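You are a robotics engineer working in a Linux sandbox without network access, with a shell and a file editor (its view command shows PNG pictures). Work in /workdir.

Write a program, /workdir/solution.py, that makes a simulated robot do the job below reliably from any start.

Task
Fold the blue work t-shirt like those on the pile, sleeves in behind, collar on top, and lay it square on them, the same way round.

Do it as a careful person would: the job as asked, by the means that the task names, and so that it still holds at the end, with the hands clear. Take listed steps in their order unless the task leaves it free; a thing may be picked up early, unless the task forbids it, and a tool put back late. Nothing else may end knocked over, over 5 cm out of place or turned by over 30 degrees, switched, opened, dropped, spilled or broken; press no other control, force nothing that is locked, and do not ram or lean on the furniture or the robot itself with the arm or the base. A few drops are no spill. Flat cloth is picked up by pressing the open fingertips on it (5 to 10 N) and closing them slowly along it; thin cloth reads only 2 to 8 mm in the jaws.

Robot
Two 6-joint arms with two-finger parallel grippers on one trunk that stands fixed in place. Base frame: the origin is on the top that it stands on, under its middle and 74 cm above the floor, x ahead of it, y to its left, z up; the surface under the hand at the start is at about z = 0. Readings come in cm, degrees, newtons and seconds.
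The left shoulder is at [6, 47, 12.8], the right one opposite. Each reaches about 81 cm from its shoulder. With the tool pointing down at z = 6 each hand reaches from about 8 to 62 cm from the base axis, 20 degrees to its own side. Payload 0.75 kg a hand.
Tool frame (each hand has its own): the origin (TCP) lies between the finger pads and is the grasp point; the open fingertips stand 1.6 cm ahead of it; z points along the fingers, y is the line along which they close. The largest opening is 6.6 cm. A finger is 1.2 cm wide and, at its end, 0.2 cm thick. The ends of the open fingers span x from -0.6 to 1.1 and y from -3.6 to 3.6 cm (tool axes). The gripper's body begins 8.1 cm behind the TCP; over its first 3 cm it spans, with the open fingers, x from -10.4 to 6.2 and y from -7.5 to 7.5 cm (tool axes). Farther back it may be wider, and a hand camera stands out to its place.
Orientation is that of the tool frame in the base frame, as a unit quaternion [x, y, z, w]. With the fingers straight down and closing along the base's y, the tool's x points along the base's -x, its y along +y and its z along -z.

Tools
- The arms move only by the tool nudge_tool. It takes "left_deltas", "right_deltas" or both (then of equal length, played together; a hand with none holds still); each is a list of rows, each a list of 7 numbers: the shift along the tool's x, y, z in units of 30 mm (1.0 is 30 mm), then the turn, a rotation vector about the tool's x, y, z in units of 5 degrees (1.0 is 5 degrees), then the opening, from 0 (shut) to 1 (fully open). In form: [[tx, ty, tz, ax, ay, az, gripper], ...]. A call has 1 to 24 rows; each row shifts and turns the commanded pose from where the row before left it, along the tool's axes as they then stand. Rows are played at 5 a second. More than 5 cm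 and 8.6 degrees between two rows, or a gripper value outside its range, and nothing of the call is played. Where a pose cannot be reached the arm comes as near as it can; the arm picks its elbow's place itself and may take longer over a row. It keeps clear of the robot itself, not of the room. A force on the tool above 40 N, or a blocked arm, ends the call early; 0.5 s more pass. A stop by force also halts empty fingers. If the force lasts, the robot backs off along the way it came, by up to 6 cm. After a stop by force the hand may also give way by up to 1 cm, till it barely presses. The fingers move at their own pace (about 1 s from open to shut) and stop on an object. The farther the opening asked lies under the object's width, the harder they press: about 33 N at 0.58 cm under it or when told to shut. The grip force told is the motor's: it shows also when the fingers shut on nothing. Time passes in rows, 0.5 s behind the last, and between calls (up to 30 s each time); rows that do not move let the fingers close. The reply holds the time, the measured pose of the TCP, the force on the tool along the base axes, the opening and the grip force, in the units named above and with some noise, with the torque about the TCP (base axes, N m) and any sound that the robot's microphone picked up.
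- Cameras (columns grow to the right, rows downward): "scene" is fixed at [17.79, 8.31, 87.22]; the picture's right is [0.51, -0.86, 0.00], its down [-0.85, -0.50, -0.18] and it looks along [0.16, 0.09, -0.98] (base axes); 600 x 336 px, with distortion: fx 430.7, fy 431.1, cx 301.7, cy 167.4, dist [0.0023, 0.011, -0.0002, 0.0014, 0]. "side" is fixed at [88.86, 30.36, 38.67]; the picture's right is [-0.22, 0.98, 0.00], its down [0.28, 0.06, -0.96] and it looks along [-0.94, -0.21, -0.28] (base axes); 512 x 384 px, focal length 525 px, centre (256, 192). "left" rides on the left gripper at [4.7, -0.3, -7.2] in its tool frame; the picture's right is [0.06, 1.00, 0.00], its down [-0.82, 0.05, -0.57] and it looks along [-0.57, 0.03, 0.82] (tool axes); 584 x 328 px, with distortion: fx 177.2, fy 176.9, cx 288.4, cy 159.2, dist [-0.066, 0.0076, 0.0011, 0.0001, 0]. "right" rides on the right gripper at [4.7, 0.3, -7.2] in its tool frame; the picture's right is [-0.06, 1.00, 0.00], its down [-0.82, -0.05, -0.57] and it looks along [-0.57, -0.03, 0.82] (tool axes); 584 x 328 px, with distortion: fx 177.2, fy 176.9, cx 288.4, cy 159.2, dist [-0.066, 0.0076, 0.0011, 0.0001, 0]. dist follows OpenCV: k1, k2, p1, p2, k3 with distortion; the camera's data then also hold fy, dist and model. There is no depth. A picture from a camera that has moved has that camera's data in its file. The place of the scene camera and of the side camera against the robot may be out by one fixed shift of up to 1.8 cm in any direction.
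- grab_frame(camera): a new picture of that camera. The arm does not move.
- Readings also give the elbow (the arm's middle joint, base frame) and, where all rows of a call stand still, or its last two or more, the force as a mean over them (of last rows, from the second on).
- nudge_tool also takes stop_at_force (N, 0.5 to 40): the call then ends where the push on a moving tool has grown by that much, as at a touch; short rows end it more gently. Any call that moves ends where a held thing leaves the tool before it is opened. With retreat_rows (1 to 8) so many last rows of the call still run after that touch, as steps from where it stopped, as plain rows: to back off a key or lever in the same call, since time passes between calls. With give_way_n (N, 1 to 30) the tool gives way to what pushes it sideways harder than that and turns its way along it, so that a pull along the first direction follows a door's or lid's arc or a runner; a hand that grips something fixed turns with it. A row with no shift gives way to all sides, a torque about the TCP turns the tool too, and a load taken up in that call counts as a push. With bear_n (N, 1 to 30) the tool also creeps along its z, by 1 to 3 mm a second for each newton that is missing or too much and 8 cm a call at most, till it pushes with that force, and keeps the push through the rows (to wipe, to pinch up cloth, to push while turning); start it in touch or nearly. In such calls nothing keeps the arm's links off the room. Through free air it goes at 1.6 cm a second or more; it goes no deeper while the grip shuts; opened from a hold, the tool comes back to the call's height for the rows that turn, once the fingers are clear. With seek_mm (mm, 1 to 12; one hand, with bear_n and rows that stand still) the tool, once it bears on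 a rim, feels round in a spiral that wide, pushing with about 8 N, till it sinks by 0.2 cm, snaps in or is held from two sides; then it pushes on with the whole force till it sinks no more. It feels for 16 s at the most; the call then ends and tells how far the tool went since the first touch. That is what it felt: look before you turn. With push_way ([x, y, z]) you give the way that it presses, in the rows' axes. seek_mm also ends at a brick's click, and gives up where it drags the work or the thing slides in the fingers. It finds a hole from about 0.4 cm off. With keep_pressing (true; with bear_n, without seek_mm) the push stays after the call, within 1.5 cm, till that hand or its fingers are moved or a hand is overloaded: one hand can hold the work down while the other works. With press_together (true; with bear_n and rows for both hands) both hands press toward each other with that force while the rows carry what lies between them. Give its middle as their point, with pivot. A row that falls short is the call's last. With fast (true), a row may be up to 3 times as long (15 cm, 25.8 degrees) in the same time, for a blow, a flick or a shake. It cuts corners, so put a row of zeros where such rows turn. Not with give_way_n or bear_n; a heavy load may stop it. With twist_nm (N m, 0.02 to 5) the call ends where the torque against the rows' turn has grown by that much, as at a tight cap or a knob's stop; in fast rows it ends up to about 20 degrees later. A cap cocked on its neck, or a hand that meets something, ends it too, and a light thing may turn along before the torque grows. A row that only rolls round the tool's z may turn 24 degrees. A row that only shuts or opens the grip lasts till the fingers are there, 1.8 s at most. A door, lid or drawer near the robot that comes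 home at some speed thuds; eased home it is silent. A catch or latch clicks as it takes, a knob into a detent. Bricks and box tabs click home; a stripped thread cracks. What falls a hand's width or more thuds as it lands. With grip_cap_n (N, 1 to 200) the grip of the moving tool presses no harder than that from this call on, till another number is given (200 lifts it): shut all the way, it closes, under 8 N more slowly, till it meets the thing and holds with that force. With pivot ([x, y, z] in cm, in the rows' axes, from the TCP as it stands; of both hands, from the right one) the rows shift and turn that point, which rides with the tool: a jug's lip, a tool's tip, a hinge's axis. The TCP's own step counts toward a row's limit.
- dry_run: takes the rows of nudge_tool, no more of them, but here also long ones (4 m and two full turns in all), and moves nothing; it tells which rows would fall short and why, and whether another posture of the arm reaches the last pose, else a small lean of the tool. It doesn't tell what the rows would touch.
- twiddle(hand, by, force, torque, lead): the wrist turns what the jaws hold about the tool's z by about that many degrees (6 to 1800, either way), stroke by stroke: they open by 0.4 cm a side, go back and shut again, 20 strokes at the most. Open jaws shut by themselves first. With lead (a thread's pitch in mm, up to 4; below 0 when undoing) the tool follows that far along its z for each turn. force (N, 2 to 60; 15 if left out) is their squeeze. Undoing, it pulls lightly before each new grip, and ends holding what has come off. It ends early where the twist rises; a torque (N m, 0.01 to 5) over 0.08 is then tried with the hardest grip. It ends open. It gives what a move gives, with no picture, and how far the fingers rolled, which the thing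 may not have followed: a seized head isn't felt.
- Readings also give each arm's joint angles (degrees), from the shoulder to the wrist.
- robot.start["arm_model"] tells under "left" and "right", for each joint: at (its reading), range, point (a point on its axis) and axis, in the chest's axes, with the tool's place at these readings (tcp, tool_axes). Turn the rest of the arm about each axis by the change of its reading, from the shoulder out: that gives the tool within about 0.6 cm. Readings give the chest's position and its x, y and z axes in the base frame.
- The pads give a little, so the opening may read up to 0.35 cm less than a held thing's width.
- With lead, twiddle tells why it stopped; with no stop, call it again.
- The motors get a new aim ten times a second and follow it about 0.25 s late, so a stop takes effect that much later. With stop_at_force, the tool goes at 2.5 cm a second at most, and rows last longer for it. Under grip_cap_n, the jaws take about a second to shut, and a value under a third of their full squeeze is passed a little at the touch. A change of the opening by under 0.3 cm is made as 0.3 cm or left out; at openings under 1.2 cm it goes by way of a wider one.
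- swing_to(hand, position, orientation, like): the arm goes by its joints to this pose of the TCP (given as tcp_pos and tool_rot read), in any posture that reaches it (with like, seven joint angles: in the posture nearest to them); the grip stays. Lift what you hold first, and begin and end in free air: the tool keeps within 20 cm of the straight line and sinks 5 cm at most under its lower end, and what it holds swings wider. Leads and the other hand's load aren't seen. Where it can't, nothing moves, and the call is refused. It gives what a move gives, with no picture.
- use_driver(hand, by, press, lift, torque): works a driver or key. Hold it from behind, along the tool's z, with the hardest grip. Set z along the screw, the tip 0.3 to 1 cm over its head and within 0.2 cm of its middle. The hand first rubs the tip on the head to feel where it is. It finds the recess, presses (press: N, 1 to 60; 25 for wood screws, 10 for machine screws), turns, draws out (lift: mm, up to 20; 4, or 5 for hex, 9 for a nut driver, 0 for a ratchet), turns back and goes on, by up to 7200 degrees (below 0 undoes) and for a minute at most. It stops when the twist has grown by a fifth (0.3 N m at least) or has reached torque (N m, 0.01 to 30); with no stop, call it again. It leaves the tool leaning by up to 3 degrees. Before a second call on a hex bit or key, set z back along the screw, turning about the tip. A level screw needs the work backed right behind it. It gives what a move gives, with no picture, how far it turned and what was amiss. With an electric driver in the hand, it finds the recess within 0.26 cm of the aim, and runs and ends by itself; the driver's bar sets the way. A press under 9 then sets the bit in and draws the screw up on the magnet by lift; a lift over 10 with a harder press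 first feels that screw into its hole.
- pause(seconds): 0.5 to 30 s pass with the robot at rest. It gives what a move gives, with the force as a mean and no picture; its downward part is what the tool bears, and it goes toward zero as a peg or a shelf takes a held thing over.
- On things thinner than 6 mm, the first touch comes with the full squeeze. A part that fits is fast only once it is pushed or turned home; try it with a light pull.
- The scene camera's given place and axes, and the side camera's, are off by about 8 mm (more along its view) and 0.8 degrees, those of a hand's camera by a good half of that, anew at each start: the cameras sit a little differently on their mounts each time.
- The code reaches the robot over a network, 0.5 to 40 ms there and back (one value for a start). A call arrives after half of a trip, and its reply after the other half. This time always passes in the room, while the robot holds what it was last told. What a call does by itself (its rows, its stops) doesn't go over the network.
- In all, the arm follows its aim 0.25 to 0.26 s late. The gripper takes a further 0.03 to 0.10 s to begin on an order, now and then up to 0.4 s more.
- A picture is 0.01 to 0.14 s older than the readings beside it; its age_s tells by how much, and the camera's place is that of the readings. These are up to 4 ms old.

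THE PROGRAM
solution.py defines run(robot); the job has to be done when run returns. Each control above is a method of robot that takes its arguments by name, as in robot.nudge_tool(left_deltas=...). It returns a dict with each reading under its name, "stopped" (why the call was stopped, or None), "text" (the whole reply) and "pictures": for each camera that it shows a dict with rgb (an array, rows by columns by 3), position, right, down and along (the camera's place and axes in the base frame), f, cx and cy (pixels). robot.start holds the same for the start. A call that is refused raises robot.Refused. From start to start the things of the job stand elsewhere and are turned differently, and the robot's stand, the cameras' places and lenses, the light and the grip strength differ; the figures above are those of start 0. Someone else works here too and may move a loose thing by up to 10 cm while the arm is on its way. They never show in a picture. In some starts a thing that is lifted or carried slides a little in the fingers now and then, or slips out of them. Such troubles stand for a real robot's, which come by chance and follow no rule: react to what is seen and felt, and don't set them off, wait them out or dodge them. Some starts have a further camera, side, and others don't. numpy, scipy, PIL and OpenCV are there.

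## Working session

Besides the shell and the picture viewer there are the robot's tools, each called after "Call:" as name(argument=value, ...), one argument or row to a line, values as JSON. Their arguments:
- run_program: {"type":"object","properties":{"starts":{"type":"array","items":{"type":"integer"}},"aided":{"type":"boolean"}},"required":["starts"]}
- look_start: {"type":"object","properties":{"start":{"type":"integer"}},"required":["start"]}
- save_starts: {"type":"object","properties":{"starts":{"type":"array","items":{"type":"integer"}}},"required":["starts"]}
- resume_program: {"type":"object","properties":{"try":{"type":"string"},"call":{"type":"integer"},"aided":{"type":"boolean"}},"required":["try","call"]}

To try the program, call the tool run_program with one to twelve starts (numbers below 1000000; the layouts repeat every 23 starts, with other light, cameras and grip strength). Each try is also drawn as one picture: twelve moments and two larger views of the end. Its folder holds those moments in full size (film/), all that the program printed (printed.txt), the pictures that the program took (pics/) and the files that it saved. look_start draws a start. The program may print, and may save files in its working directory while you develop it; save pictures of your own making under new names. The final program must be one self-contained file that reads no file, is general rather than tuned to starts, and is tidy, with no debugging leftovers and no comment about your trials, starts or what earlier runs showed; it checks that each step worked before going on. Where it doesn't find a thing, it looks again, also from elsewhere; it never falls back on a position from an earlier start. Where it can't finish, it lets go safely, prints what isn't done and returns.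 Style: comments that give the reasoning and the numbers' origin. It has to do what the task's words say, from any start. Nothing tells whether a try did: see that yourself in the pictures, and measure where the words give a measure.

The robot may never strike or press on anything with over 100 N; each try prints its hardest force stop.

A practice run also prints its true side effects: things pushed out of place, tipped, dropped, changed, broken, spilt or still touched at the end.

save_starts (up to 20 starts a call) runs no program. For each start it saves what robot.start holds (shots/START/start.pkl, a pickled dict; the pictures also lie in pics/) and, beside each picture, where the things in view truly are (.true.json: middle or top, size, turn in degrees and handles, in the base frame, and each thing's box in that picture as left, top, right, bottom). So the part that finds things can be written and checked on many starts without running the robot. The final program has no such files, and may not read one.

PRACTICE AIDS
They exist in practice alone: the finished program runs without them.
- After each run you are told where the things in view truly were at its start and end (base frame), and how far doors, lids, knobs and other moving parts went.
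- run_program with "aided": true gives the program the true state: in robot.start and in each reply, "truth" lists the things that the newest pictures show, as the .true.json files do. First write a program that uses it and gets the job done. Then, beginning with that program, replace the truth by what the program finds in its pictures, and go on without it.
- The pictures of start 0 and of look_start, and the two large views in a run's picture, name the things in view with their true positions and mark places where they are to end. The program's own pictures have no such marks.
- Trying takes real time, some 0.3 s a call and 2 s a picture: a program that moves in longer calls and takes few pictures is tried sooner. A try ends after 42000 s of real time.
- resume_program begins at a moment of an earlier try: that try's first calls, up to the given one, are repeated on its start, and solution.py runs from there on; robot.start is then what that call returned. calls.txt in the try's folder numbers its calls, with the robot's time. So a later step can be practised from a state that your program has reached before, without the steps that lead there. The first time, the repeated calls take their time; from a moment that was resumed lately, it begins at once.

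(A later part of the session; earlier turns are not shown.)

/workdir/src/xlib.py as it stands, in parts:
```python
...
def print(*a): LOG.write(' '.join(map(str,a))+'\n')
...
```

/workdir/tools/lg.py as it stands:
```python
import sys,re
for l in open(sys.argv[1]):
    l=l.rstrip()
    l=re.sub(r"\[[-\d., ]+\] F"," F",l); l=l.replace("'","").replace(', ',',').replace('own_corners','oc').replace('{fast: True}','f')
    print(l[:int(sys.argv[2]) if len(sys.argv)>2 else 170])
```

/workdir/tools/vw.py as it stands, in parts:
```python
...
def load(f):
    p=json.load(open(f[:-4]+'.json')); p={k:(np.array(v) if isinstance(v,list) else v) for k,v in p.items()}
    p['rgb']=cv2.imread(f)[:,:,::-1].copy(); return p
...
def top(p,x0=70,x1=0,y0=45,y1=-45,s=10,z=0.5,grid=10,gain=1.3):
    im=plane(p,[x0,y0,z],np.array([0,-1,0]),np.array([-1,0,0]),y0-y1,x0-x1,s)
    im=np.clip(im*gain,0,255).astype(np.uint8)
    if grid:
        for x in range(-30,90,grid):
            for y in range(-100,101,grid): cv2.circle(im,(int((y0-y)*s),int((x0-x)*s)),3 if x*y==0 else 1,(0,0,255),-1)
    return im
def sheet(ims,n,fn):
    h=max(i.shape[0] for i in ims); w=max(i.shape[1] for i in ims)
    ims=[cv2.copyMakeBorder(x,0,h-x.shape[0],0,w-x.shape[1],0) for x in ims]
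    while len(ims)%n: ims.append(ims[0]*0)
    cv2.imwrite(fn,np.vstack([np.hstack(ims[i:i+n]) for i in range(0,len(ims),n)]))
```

View /workdir/out/a.png

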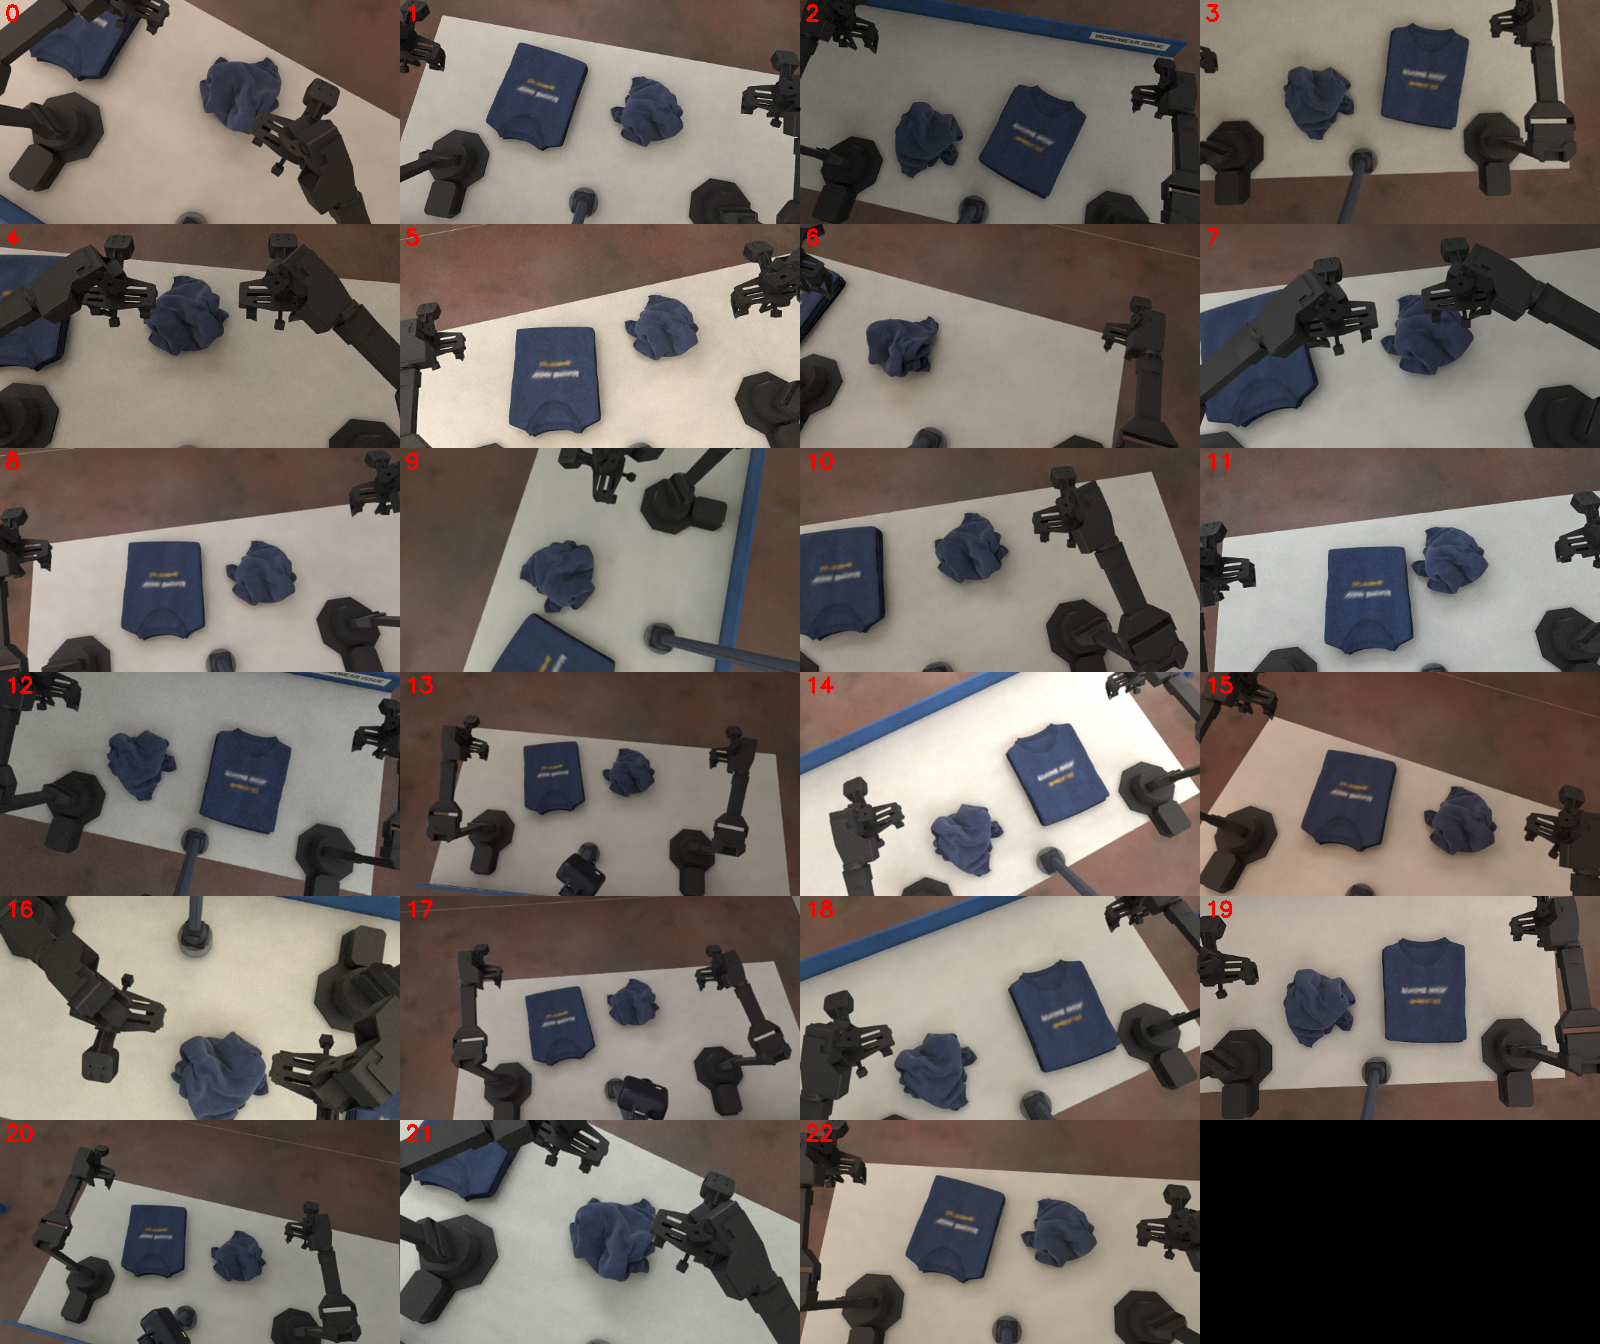

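```bash
cd /workdir; python -c "
import sys; sys.path.insert(0,'tools')
from vw import *
import pickle
d=pickle.load(open('runs/007_start6/survey.pkl','rb'))
ims=[]
for q,p,r in d:
    for c in ('left','right','scene'):
        im=p[c]['rgb'][:,:,::-1].copy(); im=cv2.resize(im,(440,247)); cv2.putText(im,c+str(q),(5,20),0,.5,(0,0,255),1); ims.append(im)
sheet(ims,3,'out/a.png')
"
```

```text
(no output)
```

View /workdir/out/a.png

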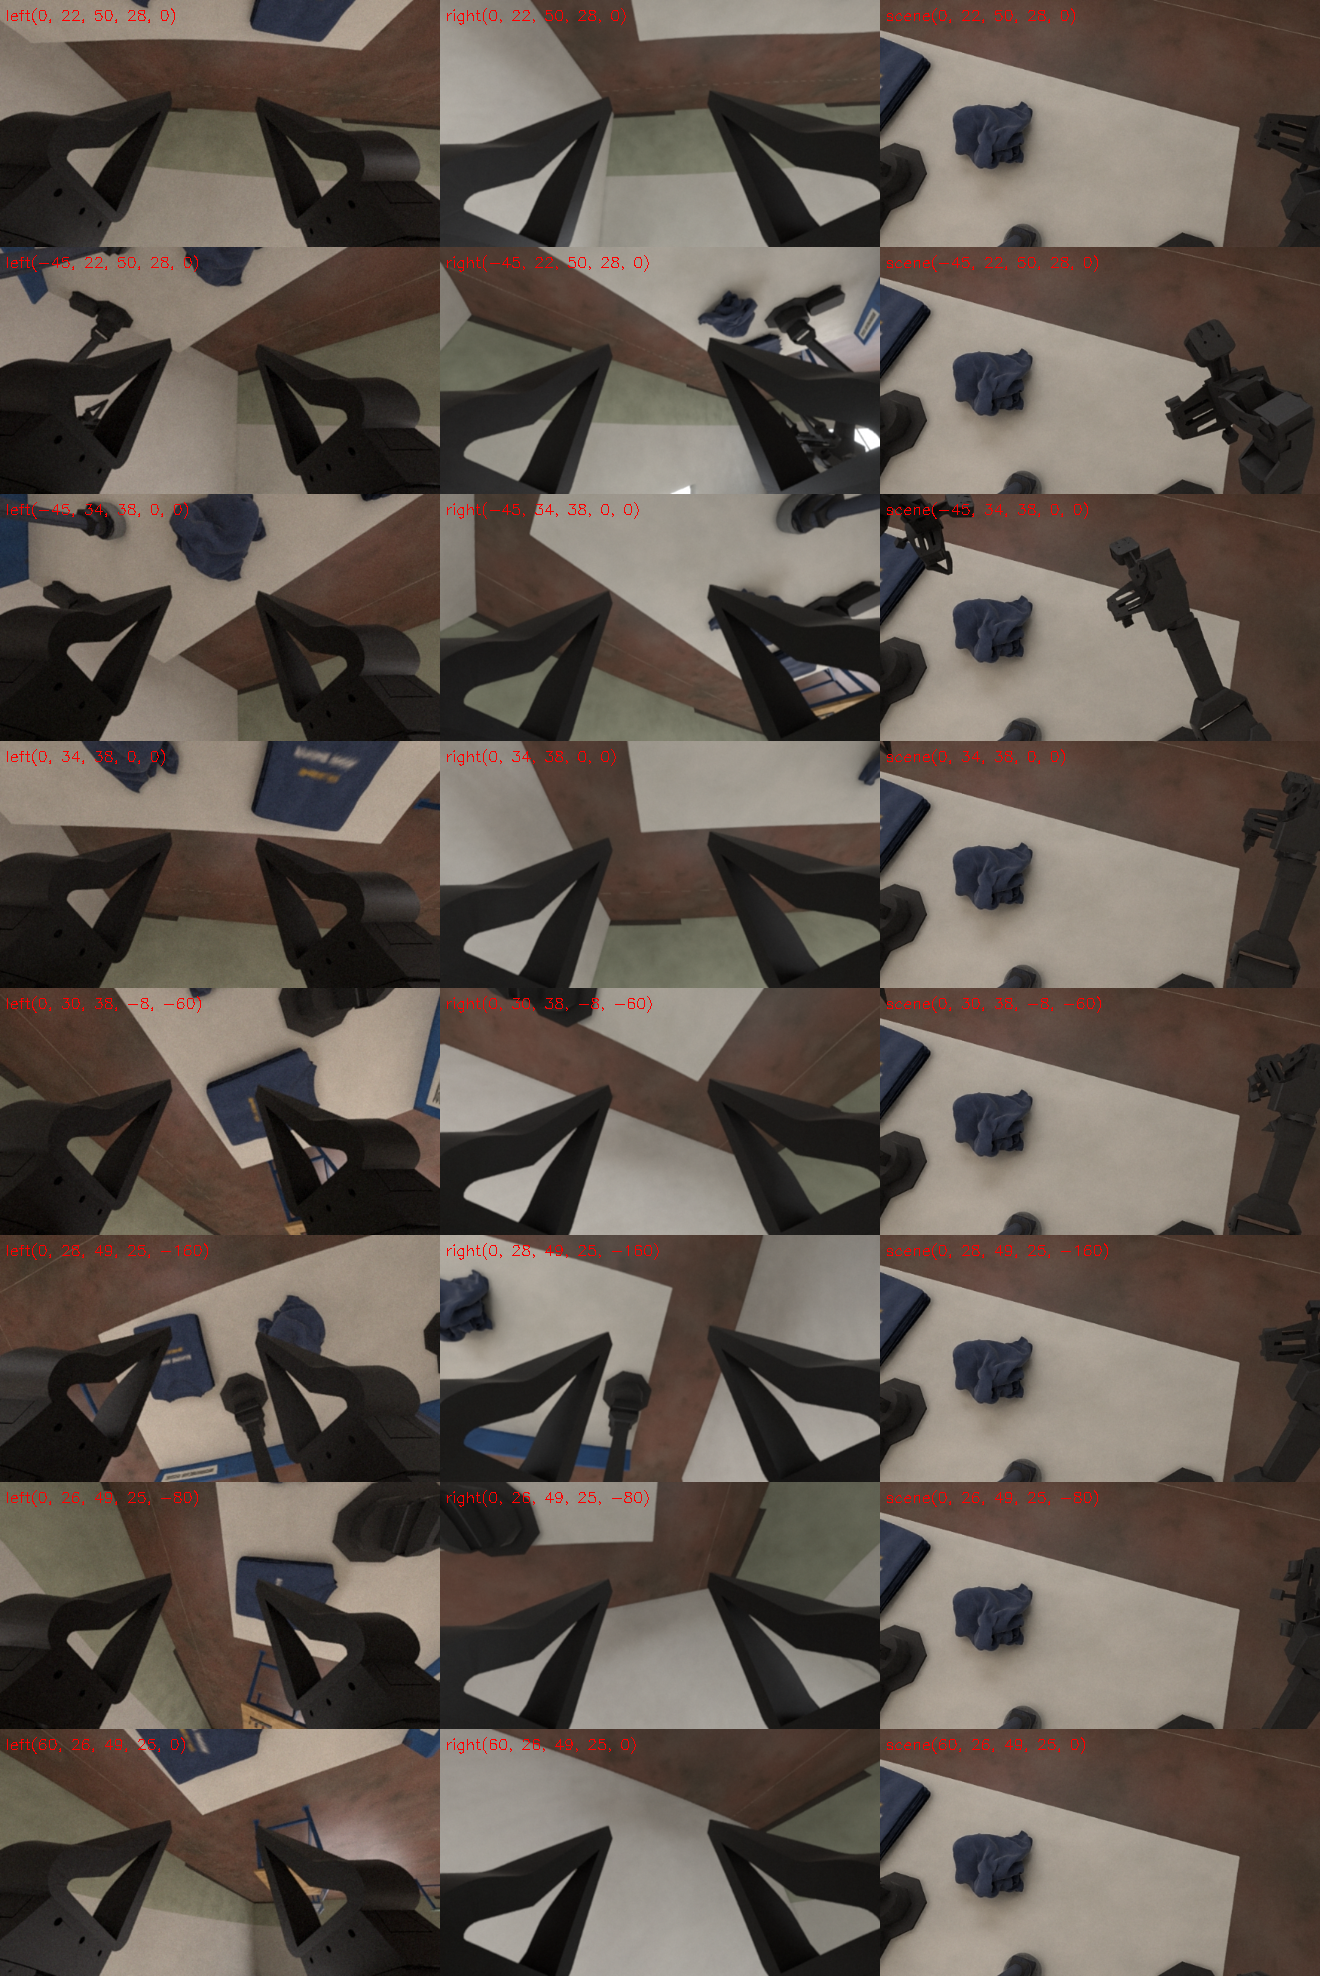

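View /workdir/runs/006_start16/film.png

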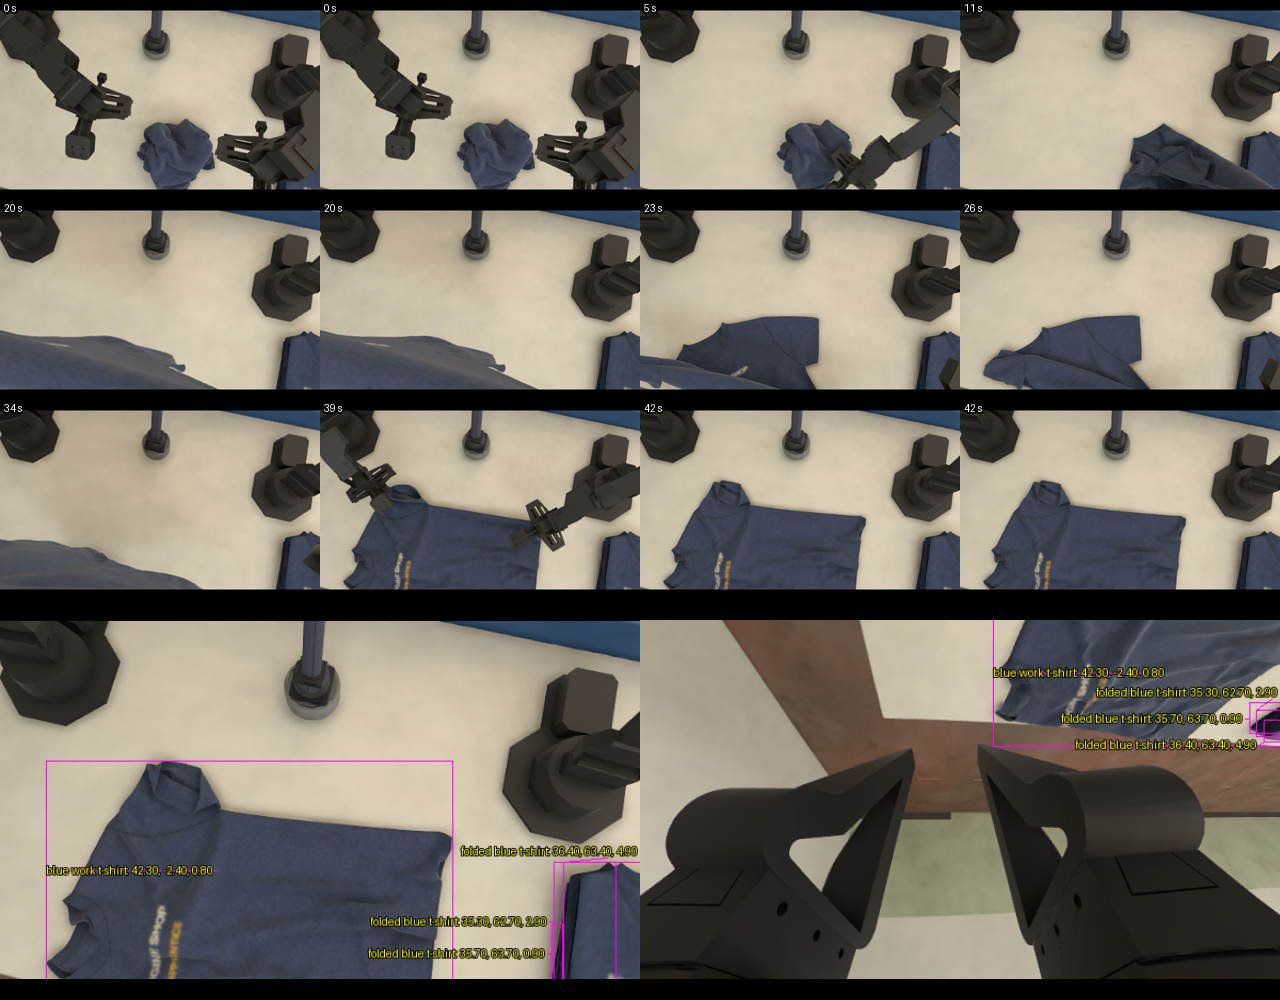

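```bash
cd /workdir; cat runs/006_start16/solution.py; python tools/lg.py runs/006_start16/log.txt 200 | grep -E "tee" | cut -c1-330
```

```text
import sys,os; sys.path.insert(0,'/workdir/src')
from xlib import *
L,R='left','right'
def run(robot):
    try: run_(robot)
    except Short: pass
def run_(robot):
    st=int(os.getcwd().split('start')[-1])
    a=A(robot); a.look('scene')
    K=lambda i:np.array(a.tee['own_corners'][i])
    def inward(p,c,d=1.5):
        v=(np.array(c)-p)[:2]; return p[:2]+d*v/np.linalg.norm(v)
    def park(): a.go({L:[36,45,38,'a',20,0],R:[36,-45,38,'a',20,0]})
    a.go({R:[34,-35,30,'a',0,0],L:[None,None,30,'a']})
    a.pinch({L:inward(K(1),a.tee['centre'])})
    a.go({L:[None,None,25]},{L:[34,6,66,'a',95]},step=7)
    if st in (0,21):
        a.go({L:[34,0,66,'a',95]},{'n':2})
        a.look('scene','side')
        q=K(0); y=az(R,q); u=np.array([np.cos(np.radians(y)),np.sin(np.radians(y)),0])
        a.go({R:[*(q-14*u+[0,0,5]),'a',50,0,1]},{R:[*(q+1*u+[0,0,.5]),'a',50],'n':4})
        a.look('scene','side',R)
        a.grip(0,[R]); a.look('scene','side',R)
        if np.linalg.norm(K(0)-a.last['right_tcp_pos'])>5: return
        a.go({L:[42,22,64,'a',90],R:[42,-22,64,'a',90]},{'n':3},step=6)
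        a.look('scene','side')
        a.go({L:[56,22,55,'a',90],R:[56,-22,55,'a',90]},{L:[50,22,40,'a',70],R:[50,-22,40,'a',70]},{L:[28,22,12,'a',20],R:[28,-22,12,'a',20]},{L:[8,22,4,'a',0],R:[8,-22,4,'a',0]},step=4.5)
    else:
        a.go({L:[34,-2,62,'a',95]},{L:[38,40,58,'a',95]},step=5)
        a.look('scene','side')
        a.pinch({R:inward(K(3),a.pose[L][:3])})
        a.go({R:[38,-30,50,'a',70],L:[38,35,60,'a',90]},{R:[38,-38,62,'a',90],L:[38,38,62,'a',90]},{'n':3},step=6)
        a.look('scene','side')
        a.go({R:[30,-38,50,'a',70],L:[30,38,50,'a',70]},{R:[50,-38,20,'a',30],L:[50,38,20,'a',30]},step=4.5)
        a.look('scene','side')
        keep,free=(R,L) if st in(4,6) else (L,R); sg=1 if free==L else -1
        a.drop([free],up=3)
        a.go({free:[34,sg*45,35,'a',0]})
        a.look('scene','side')
        a.pinch({free:inward(K(2),a.tee['centre'])})
        w=33 if keep==R else 27
        a.go({R:[40,-w+5,45,'a',60],L:[40,w-5,45,'a',60]},{R:[42,-w,62,'a',90],L:[42,w,62,'a',90]},{'n':3},step=6)
        a.look('scene','side')
        a.go({L:[54,w,58,'a',90],R:[54,-w,58,'a',90]},{L:[50,w,40,'a',70],R:[50,-w,40,'a',70]},{L:[32,w,12,'a',20],R:[32,-w,12,'a',20]},{L:[24,w,5,'a',0],R:[24,-w,5,'a',0]},step=4.5)
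    a.look('scene','side')
    a.drop(H); park()
    a.look('scene','side',L,R)
  tee {centre: [35.9,14.9,4.4],top_z: 11.7,oc: [[36.8,7.9,0.1],[37.2,28.9,0.8],[42.2,20.0,0.1],[41.0,16.2,0.1]],lies_open: 0.14,neck: [43.4,21.6,0.1]}
  tee {centre: [39.5,32.3,15.6],top_z: 59.1,oc: [[38.2,51.6,15.1],[38.7,39.9,57.2],[31.8,30.1,4.3],[48.8,13.1,0.2]],lies_open: 0.2,neck: [26.3,20.1,0.2]}
  tee {centre: [39.5,-2.8,45.0],top_z: 62.9,oc: [[44.0,4.6,32.6],[38.3,37.8,61.0],[35.6,11.0,15.4],[40.7,-38.1,59.1]],lies_open: 0.15,neck: [39.9,-22.7,29.0]}
  tee {centre: [47.5,-2.3,6.4],top_z: 20.4,oc: [[45.4,4.4,0.1],[49.3,37.7,19.0],[24.0,11.1,0.1],[49.7,-38.1,15.3]],lies_open: 0.38,neck: [39.5,-22.8,0.2]}
  tee {centre: [47.4,1.4,2.3],top_z: 20.4,oc: [[44.8,6.4,0.2],[49.4,37.9,19.1],[23.4,11.1,0.1],[53.1,-32.0,1.1]],lies_open: 0.42,neck: [41.2,-21.2,0.2]}
  tee {centre: [43.3,-2.8,31.3],top_z: 63.8,oc: [[44.9,32.2,17.3],[42.3,26.3,60.8],[42.7,-26.7,61.5],[49.8,-11.6,0.7]],lies_open: 0.1,neck: [43.7,-30.5,23.6]}
  tee {centre: [42.4,-2.5,1.0],top_z: 5.9,oc: [[61.4,32.2,0.4],[23.9,27.0,4.9],[23.4,-26.3,3.5],[50.9,-11.4,0.3]],lies_open: 0.65,neck: [49.2,-29.5,0.2]}
  tee {centre: [42.3,-2.4,0.8],top_z: 4.1,oc: [[61.4,32.2,0.4],[20.4,29.5,1.3],[20.6,-24.4,2.3],[50.9,-11.4,0.3]],lies_open: 0.67,neck: [49.2,-29.5,0.2]}
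```

```bash
cd /workdir; ls shots/0 shots/0/pics tools; cat > tools/lay.py <<'E'
import sys; sys.path.insert(0,'/workdir/tools')
from vw import *
import pickle,json,glob
for s in range(23):
    T={}
    for f in glob.glob(f'/workdir/shots/{s}/pics/*.true.json'):
        j=json.load(open(f)); j=j if isinstance(j,list) else j.get('things',j)
        for t in j:
            if t['name'].startswith('blue'): T['tee']=t
            elif t['name'].startswith('folded') and t['centre'][2]>4: T['p']=t
    d=pickle.load(open(f'/workdir/shots/{s}/start.pkl','rb'))
    p=T.get('p',{})
    print(s,'pile',p.get('centre'),{k:v for k,v in p.items() if 'yaw' in k or 'turn' in k},'heap',T['tee']['centre'][:2],'H',T['tee']['own_corners'][1][:2],list(d['pictures']),np.round(d['pictures']['scene']['position']),np.round(d['left_tcp_pos']),np.round(d['right_tcp_pos']))
E
python tools/lay.py
```

```text
shots/0:
pics
start.pkl

shots/0/pics:
000_left.json
000_left.png
000_left.true.json
000_right.json
000_right.png
000_right.true.json
000_scene.json
000_scene.png
000_scene.true.json
000_side.json
000_side.png
000_side.true.json

tools:
lg.py
ov.py
ov2.py
ov3.py
vw.py
0 pile [36.8, 60.7, 4.9] {'yaw': 93.0} heap [41.1, 7.0] H [48.7, 18.9] ['scene', 'right', 'left', 'side'] [18.  8. 87.] [38. 36. 25.] [28. -5. 29.]
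1 pile [33.1, 23.7, 4.9] {'yaw': 82.0} heap [34.8, -17.4] H [34.0, -3.2] ['scene', 'right', 'left', 'side'] [ 10.  -3. 109.] [30. 47. 32.] [ 33. -41.  33.]
2 pile [30.1, -15.1, 4.9] {'yaw': -106.0} heap [21.3, 22.8] H [13.4, 11.1] ['scene', 'right', 'left', 'side'] [ -4. -11. 108.] [39. 42. 30.] [ 40. -47.  20.]
3 pile [31.0, -23.1, 4.9] {'yaw': -101.0} heap [23.5, 16.2] H [17.5, 3.4] ['scene', 'right', 'left', 'side'] [ 10. -13. 111.] [29. 38. 32.] [ 40. -47.  20.]
4 pile [37.0, 54.0, 4.9] {'yaw': 95.0} heap [40.3, 4.9] H [41.9, 18.9] ['scene', 'right', 'left', 'side'] [ 7. -3. 85.] [31. 16. 25.] [ 32. -15.  27.]
5 pile [31.1, 20.2, 4.9] {'yaw': 78.0} heap [39.6, -20.9] H [46.3, -8.4] ['scene', 'right', 'left', 'side'] [  3.  12. 102.] [40. 47. 20.] [ 27. -32.  36.]
6 pile None {} heap [27.3, 21.1] H [36.7, 31.7] ['scene', 'right', 'left', 'side'] [ -1. -23. 101.] [26. 33. 37.] [ 40. -47.  20.]
7 pile [35.5, 34.5, 4.9] {'yaw': 102.0} heap [35.7, -14.6] H [35.9, -0.4] ['scene', 'right', 'left', 'side'] [ 5. -2. 83.] [28.  7. 27.] [ 30. -18.  25.]
8 pile [28.7, 15.9, 4.9] {'yaw': 82.0} heap [28.5, -20.9] H [34.8, -8.3] ['scene', 'right', 'left', 'side'] [ -5.   7. 109.] [30. 47. 33.] [ 34. -46.  33.]
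9 pile [30.0, 20.6, 4.9] {'yaw': 73.0} heap [36.6, -12.4] H [39.0, 1.5] ['scene', 'right', 'left', 'side'] [ 21.   2. 105.] [30. 47. 32.] [ 26. -33.  33.]
10 pile [35.8, 28.4, 4.9] {'yaw': 88.0} heap [39.1, -16.7] H [45.5, -4.1] ['scene', 'right', 'left', 'side'] [  4. -20. 103.] [30. 47. 33.] [ 29. -39.  34.]
11 pile [28.6, 17.7, 4.9] {'yaw': 85.0} heap [38.2, -12.9] H [39.0, 1.2] ['scene', 'right', 'left', 'side'] [  4.   9. 104.] [30. 47. 31.] [ 26. -37.  32.]
12 pile [27.1, -13.5, 4.9] {'yaw': -92.0} heap [24.9, 26.9] H [25.1, 12.8] ['scene', 'right', 'left', 'side'] [  2.  -3. 110.] [28. 41. 37.] [ 40. -47.  20.]
13 pile [34.8, 21.8, 4.9] {'yaw': 102.0} heap [40.6, -16.0] H [41.3, -1.9] ['scene', 'right', 'left', 'side'] [-14.  -6. 142.] [30. 47. 33.] [ 35. -49.  33.]
14 pile [28.6, -18.3, 4.9] {'yaw': -93.0} heap [22.0, 23.3] H [17.1, 10.1] ['scene', 'right', 'left', 'side'] [ 10.  14. 108.] [31. 39. 32.] [ 40. -47.  20.]
15 pile [30.6, 16.7, 4.9] {'yaw': 99.0} heap [36.2, -24.2] H [36.1, -10.0] ['scene', 'right', 'left', 'side'] [ -1. -13. 106.] [40. 47. 29.] [ 29. -42.  30.]
16 pile [36.4, 63.4, 4.9] {'yaw': 89.0} heap [35.9, 14.9] H [37.2, 28.9] ['scene', 'right', 'left', 'side'] [34. 11. 84.] [31. 28. 31.] [28. -5. 27.]
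17 pile [31.7, 23.7, 4.9] {'yaw': 98.0} heap [39.8, -12.8] H [46.6, -0.4] ['scene', 'right', 'left', 'side'] [-19.   9. 136.] [40. 47. 31.] [ 32. -39.  31.]
18 pile [24.9, -21.7, 4.9] {'yaw': -94.0} heap [23.9, 25.2] H [22.2, 11.2] ['scene', 'right', 'left', 'side'] [  5.  10. 105.] [27. 32. 35.] [ 40. -47.  20.]
19 pile [27.6, -17.6, 4.9] {'yaw': -92.0} heap [23.8, 19.5] H [14.3, 9.0] ['scene', 'right', 'left', 'side'] [ 12. -10. 107.] [28. 31. 32.] [ 40. -47.  20.]
20 pile [30.9, 23.5, 4.9] {'yaw': 102.0} heap [32.1, -16.7] H [34.6, -2.8] ['scene', 'right', 'left', 'side'] [-17. -10. 133.] [40. 47. 28.] [ 35. -36.  28.]
21 pile [35.9, 62.8, 4.9] {'yaw': 97.0} heap [29.8, 10.6] H [37.9, 22.2] ['scene', 'right', 'left', 'side'] [10.  5. 83.] [33. 25. 28.] [29. -4. 25.]
22 pile [33.9, 20.2, 4.9] {'yaw': 77.0} heap [34.6, -17.4] H [33.6, -3.2] ['scene', 'right', 'left', 'side'] [  7.   2. 106.] [40. 47. 30.] [ 26. -37.  30.]
```

```bash
cd /workdir; python -c "
import sys; sys.path.insert(0,'tools')
from vw import *
ims=[]
for f in ['runs/006_start0/pics/000_scene.png','runs/006_start23/pics/000_scene.png','runs/006_start16/pics/029_side.png','runs/006_start16/pics/014_side.png']:
    p=load(f); print(np.round(p['position'],1),np.round(p['along'],2),p['f']); ims.append(p['rgb'][:,:,::-1])
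sheet(ims,2,'out/a.png')
"
```

```text
[17.8  8.3 87.2] [ 0.16  0.09 -0.98] 430.7
[10.2 14.  98.8] [ 0.2   0.04 -0.98] 447.9
[118.5  13.1  49.7] [-0.95 -0.01 -0.31] 527.5
[118.5  13.1  49.7] [-0.95 -0.01 -0.31] 527.5
```

View /workdir/out/a.png

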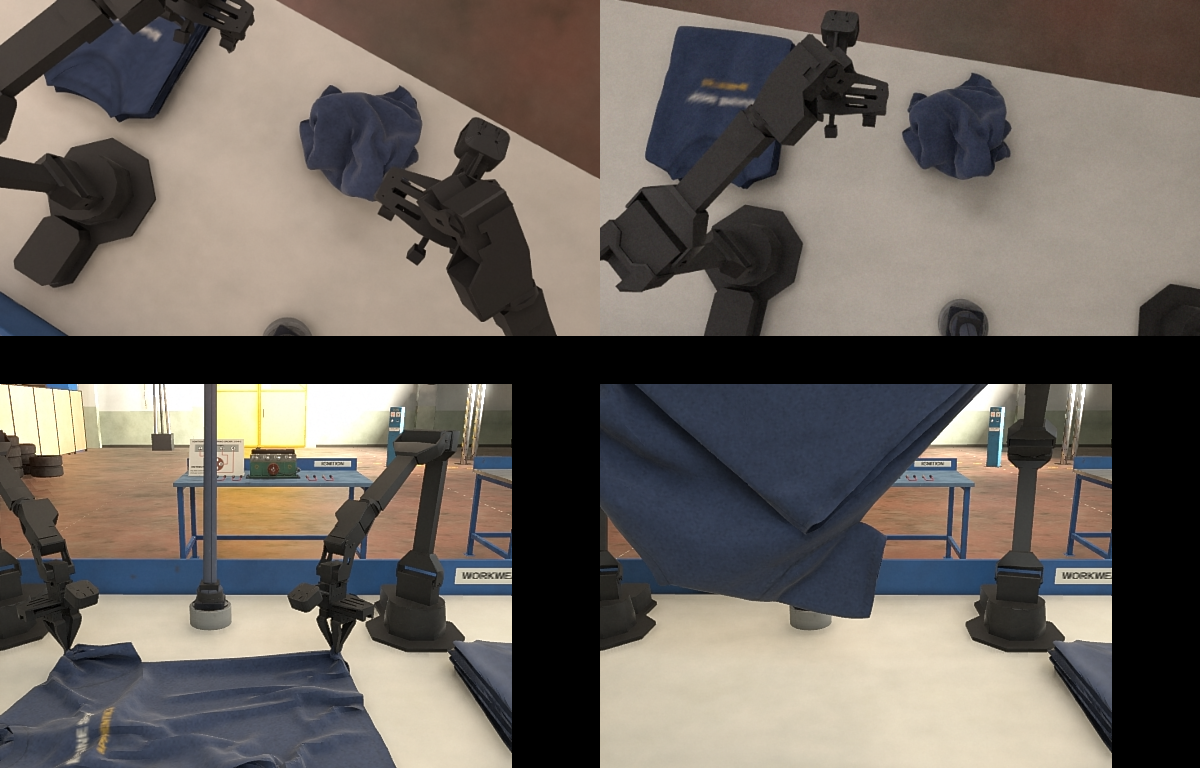

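```bash
cd /workdir; python -c "
import sys; sys.path.insert(0,'tools')
from vw import *
ims=[]
for s,y in [(0,47),(9,-47),(1,47),(8,-47),(14,-47),(13,47),(9,0),(16,0),(1,0)]:
    p=load(f'shots/{s}/pics/000_scene.png')
    x=6 if y else 0
    im=top(p,x+18,x-22,y+20,y-20,s=10,z=0.3,grid=0,gain=1.6)
    cv2.drawMarker(im,(200,180),(0,0,255),0,12); cv2.circle(im,(200,180),110 if y else 45,(0,0,255),1); cv2.putText(im,str(s)+str(np.round(p['position'])),(5,20),0,.5,(0,0,255),1)
    ims.append(im)
sheet(ims,3,'out/a.png')
"; cat shots/1/pics/000_scene.true.json | head -c 1500
```

```text
{"time_s": 0.0, "things": [{"name": "blue work t-shirt", "centre": [34.8, -17.4, 4.4], "corners": [[22.5, -17.8, 3.5], [39.3, -29.3, 0.9], [48.5, -10.7, 0.7], [34.0, -3.2, 0.8]], "top_z": 11.7, "own_corners": [[36.8, -24.1, 0.1], [34.0, -3.2, 0.8], [40.3, -11.4, 0.1], [39.7, -15.3, 0.1]], "lies_open": 0.14, "neck": [41.3, -9.6, 0.1], "box": [316, 114, 425, 220]}, {"name": "folded blue t-shirt", "centre": [33.1, 23.7, 4.9], "size": [28.6, 37.2, 2.0], "yaw": 82.0, "tilt": 0, "foot_top_z": [3.9, 5.9], "box": [129, 63, 280, 225]}, {"name": "folded blue t-shirt", "centre": [31.9, 23.9, 2.9], "size": [28.6, 37.2, 2.0], "yaw": 84.0, "tilt": 0, "foot_top_z": [1.6, 4.1], "box": [153, 98, 281, 227]}, {"name": "folded blue t-shirt", "centre": [32.6, 24.4, 0.9], "size": [28.6, 37.2, 2.0], "yaw": 81.0, "tilt": 0, "foot_top_z": [-0.4, 2.2], "box": [210, 102, 282, 225]}]}
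```

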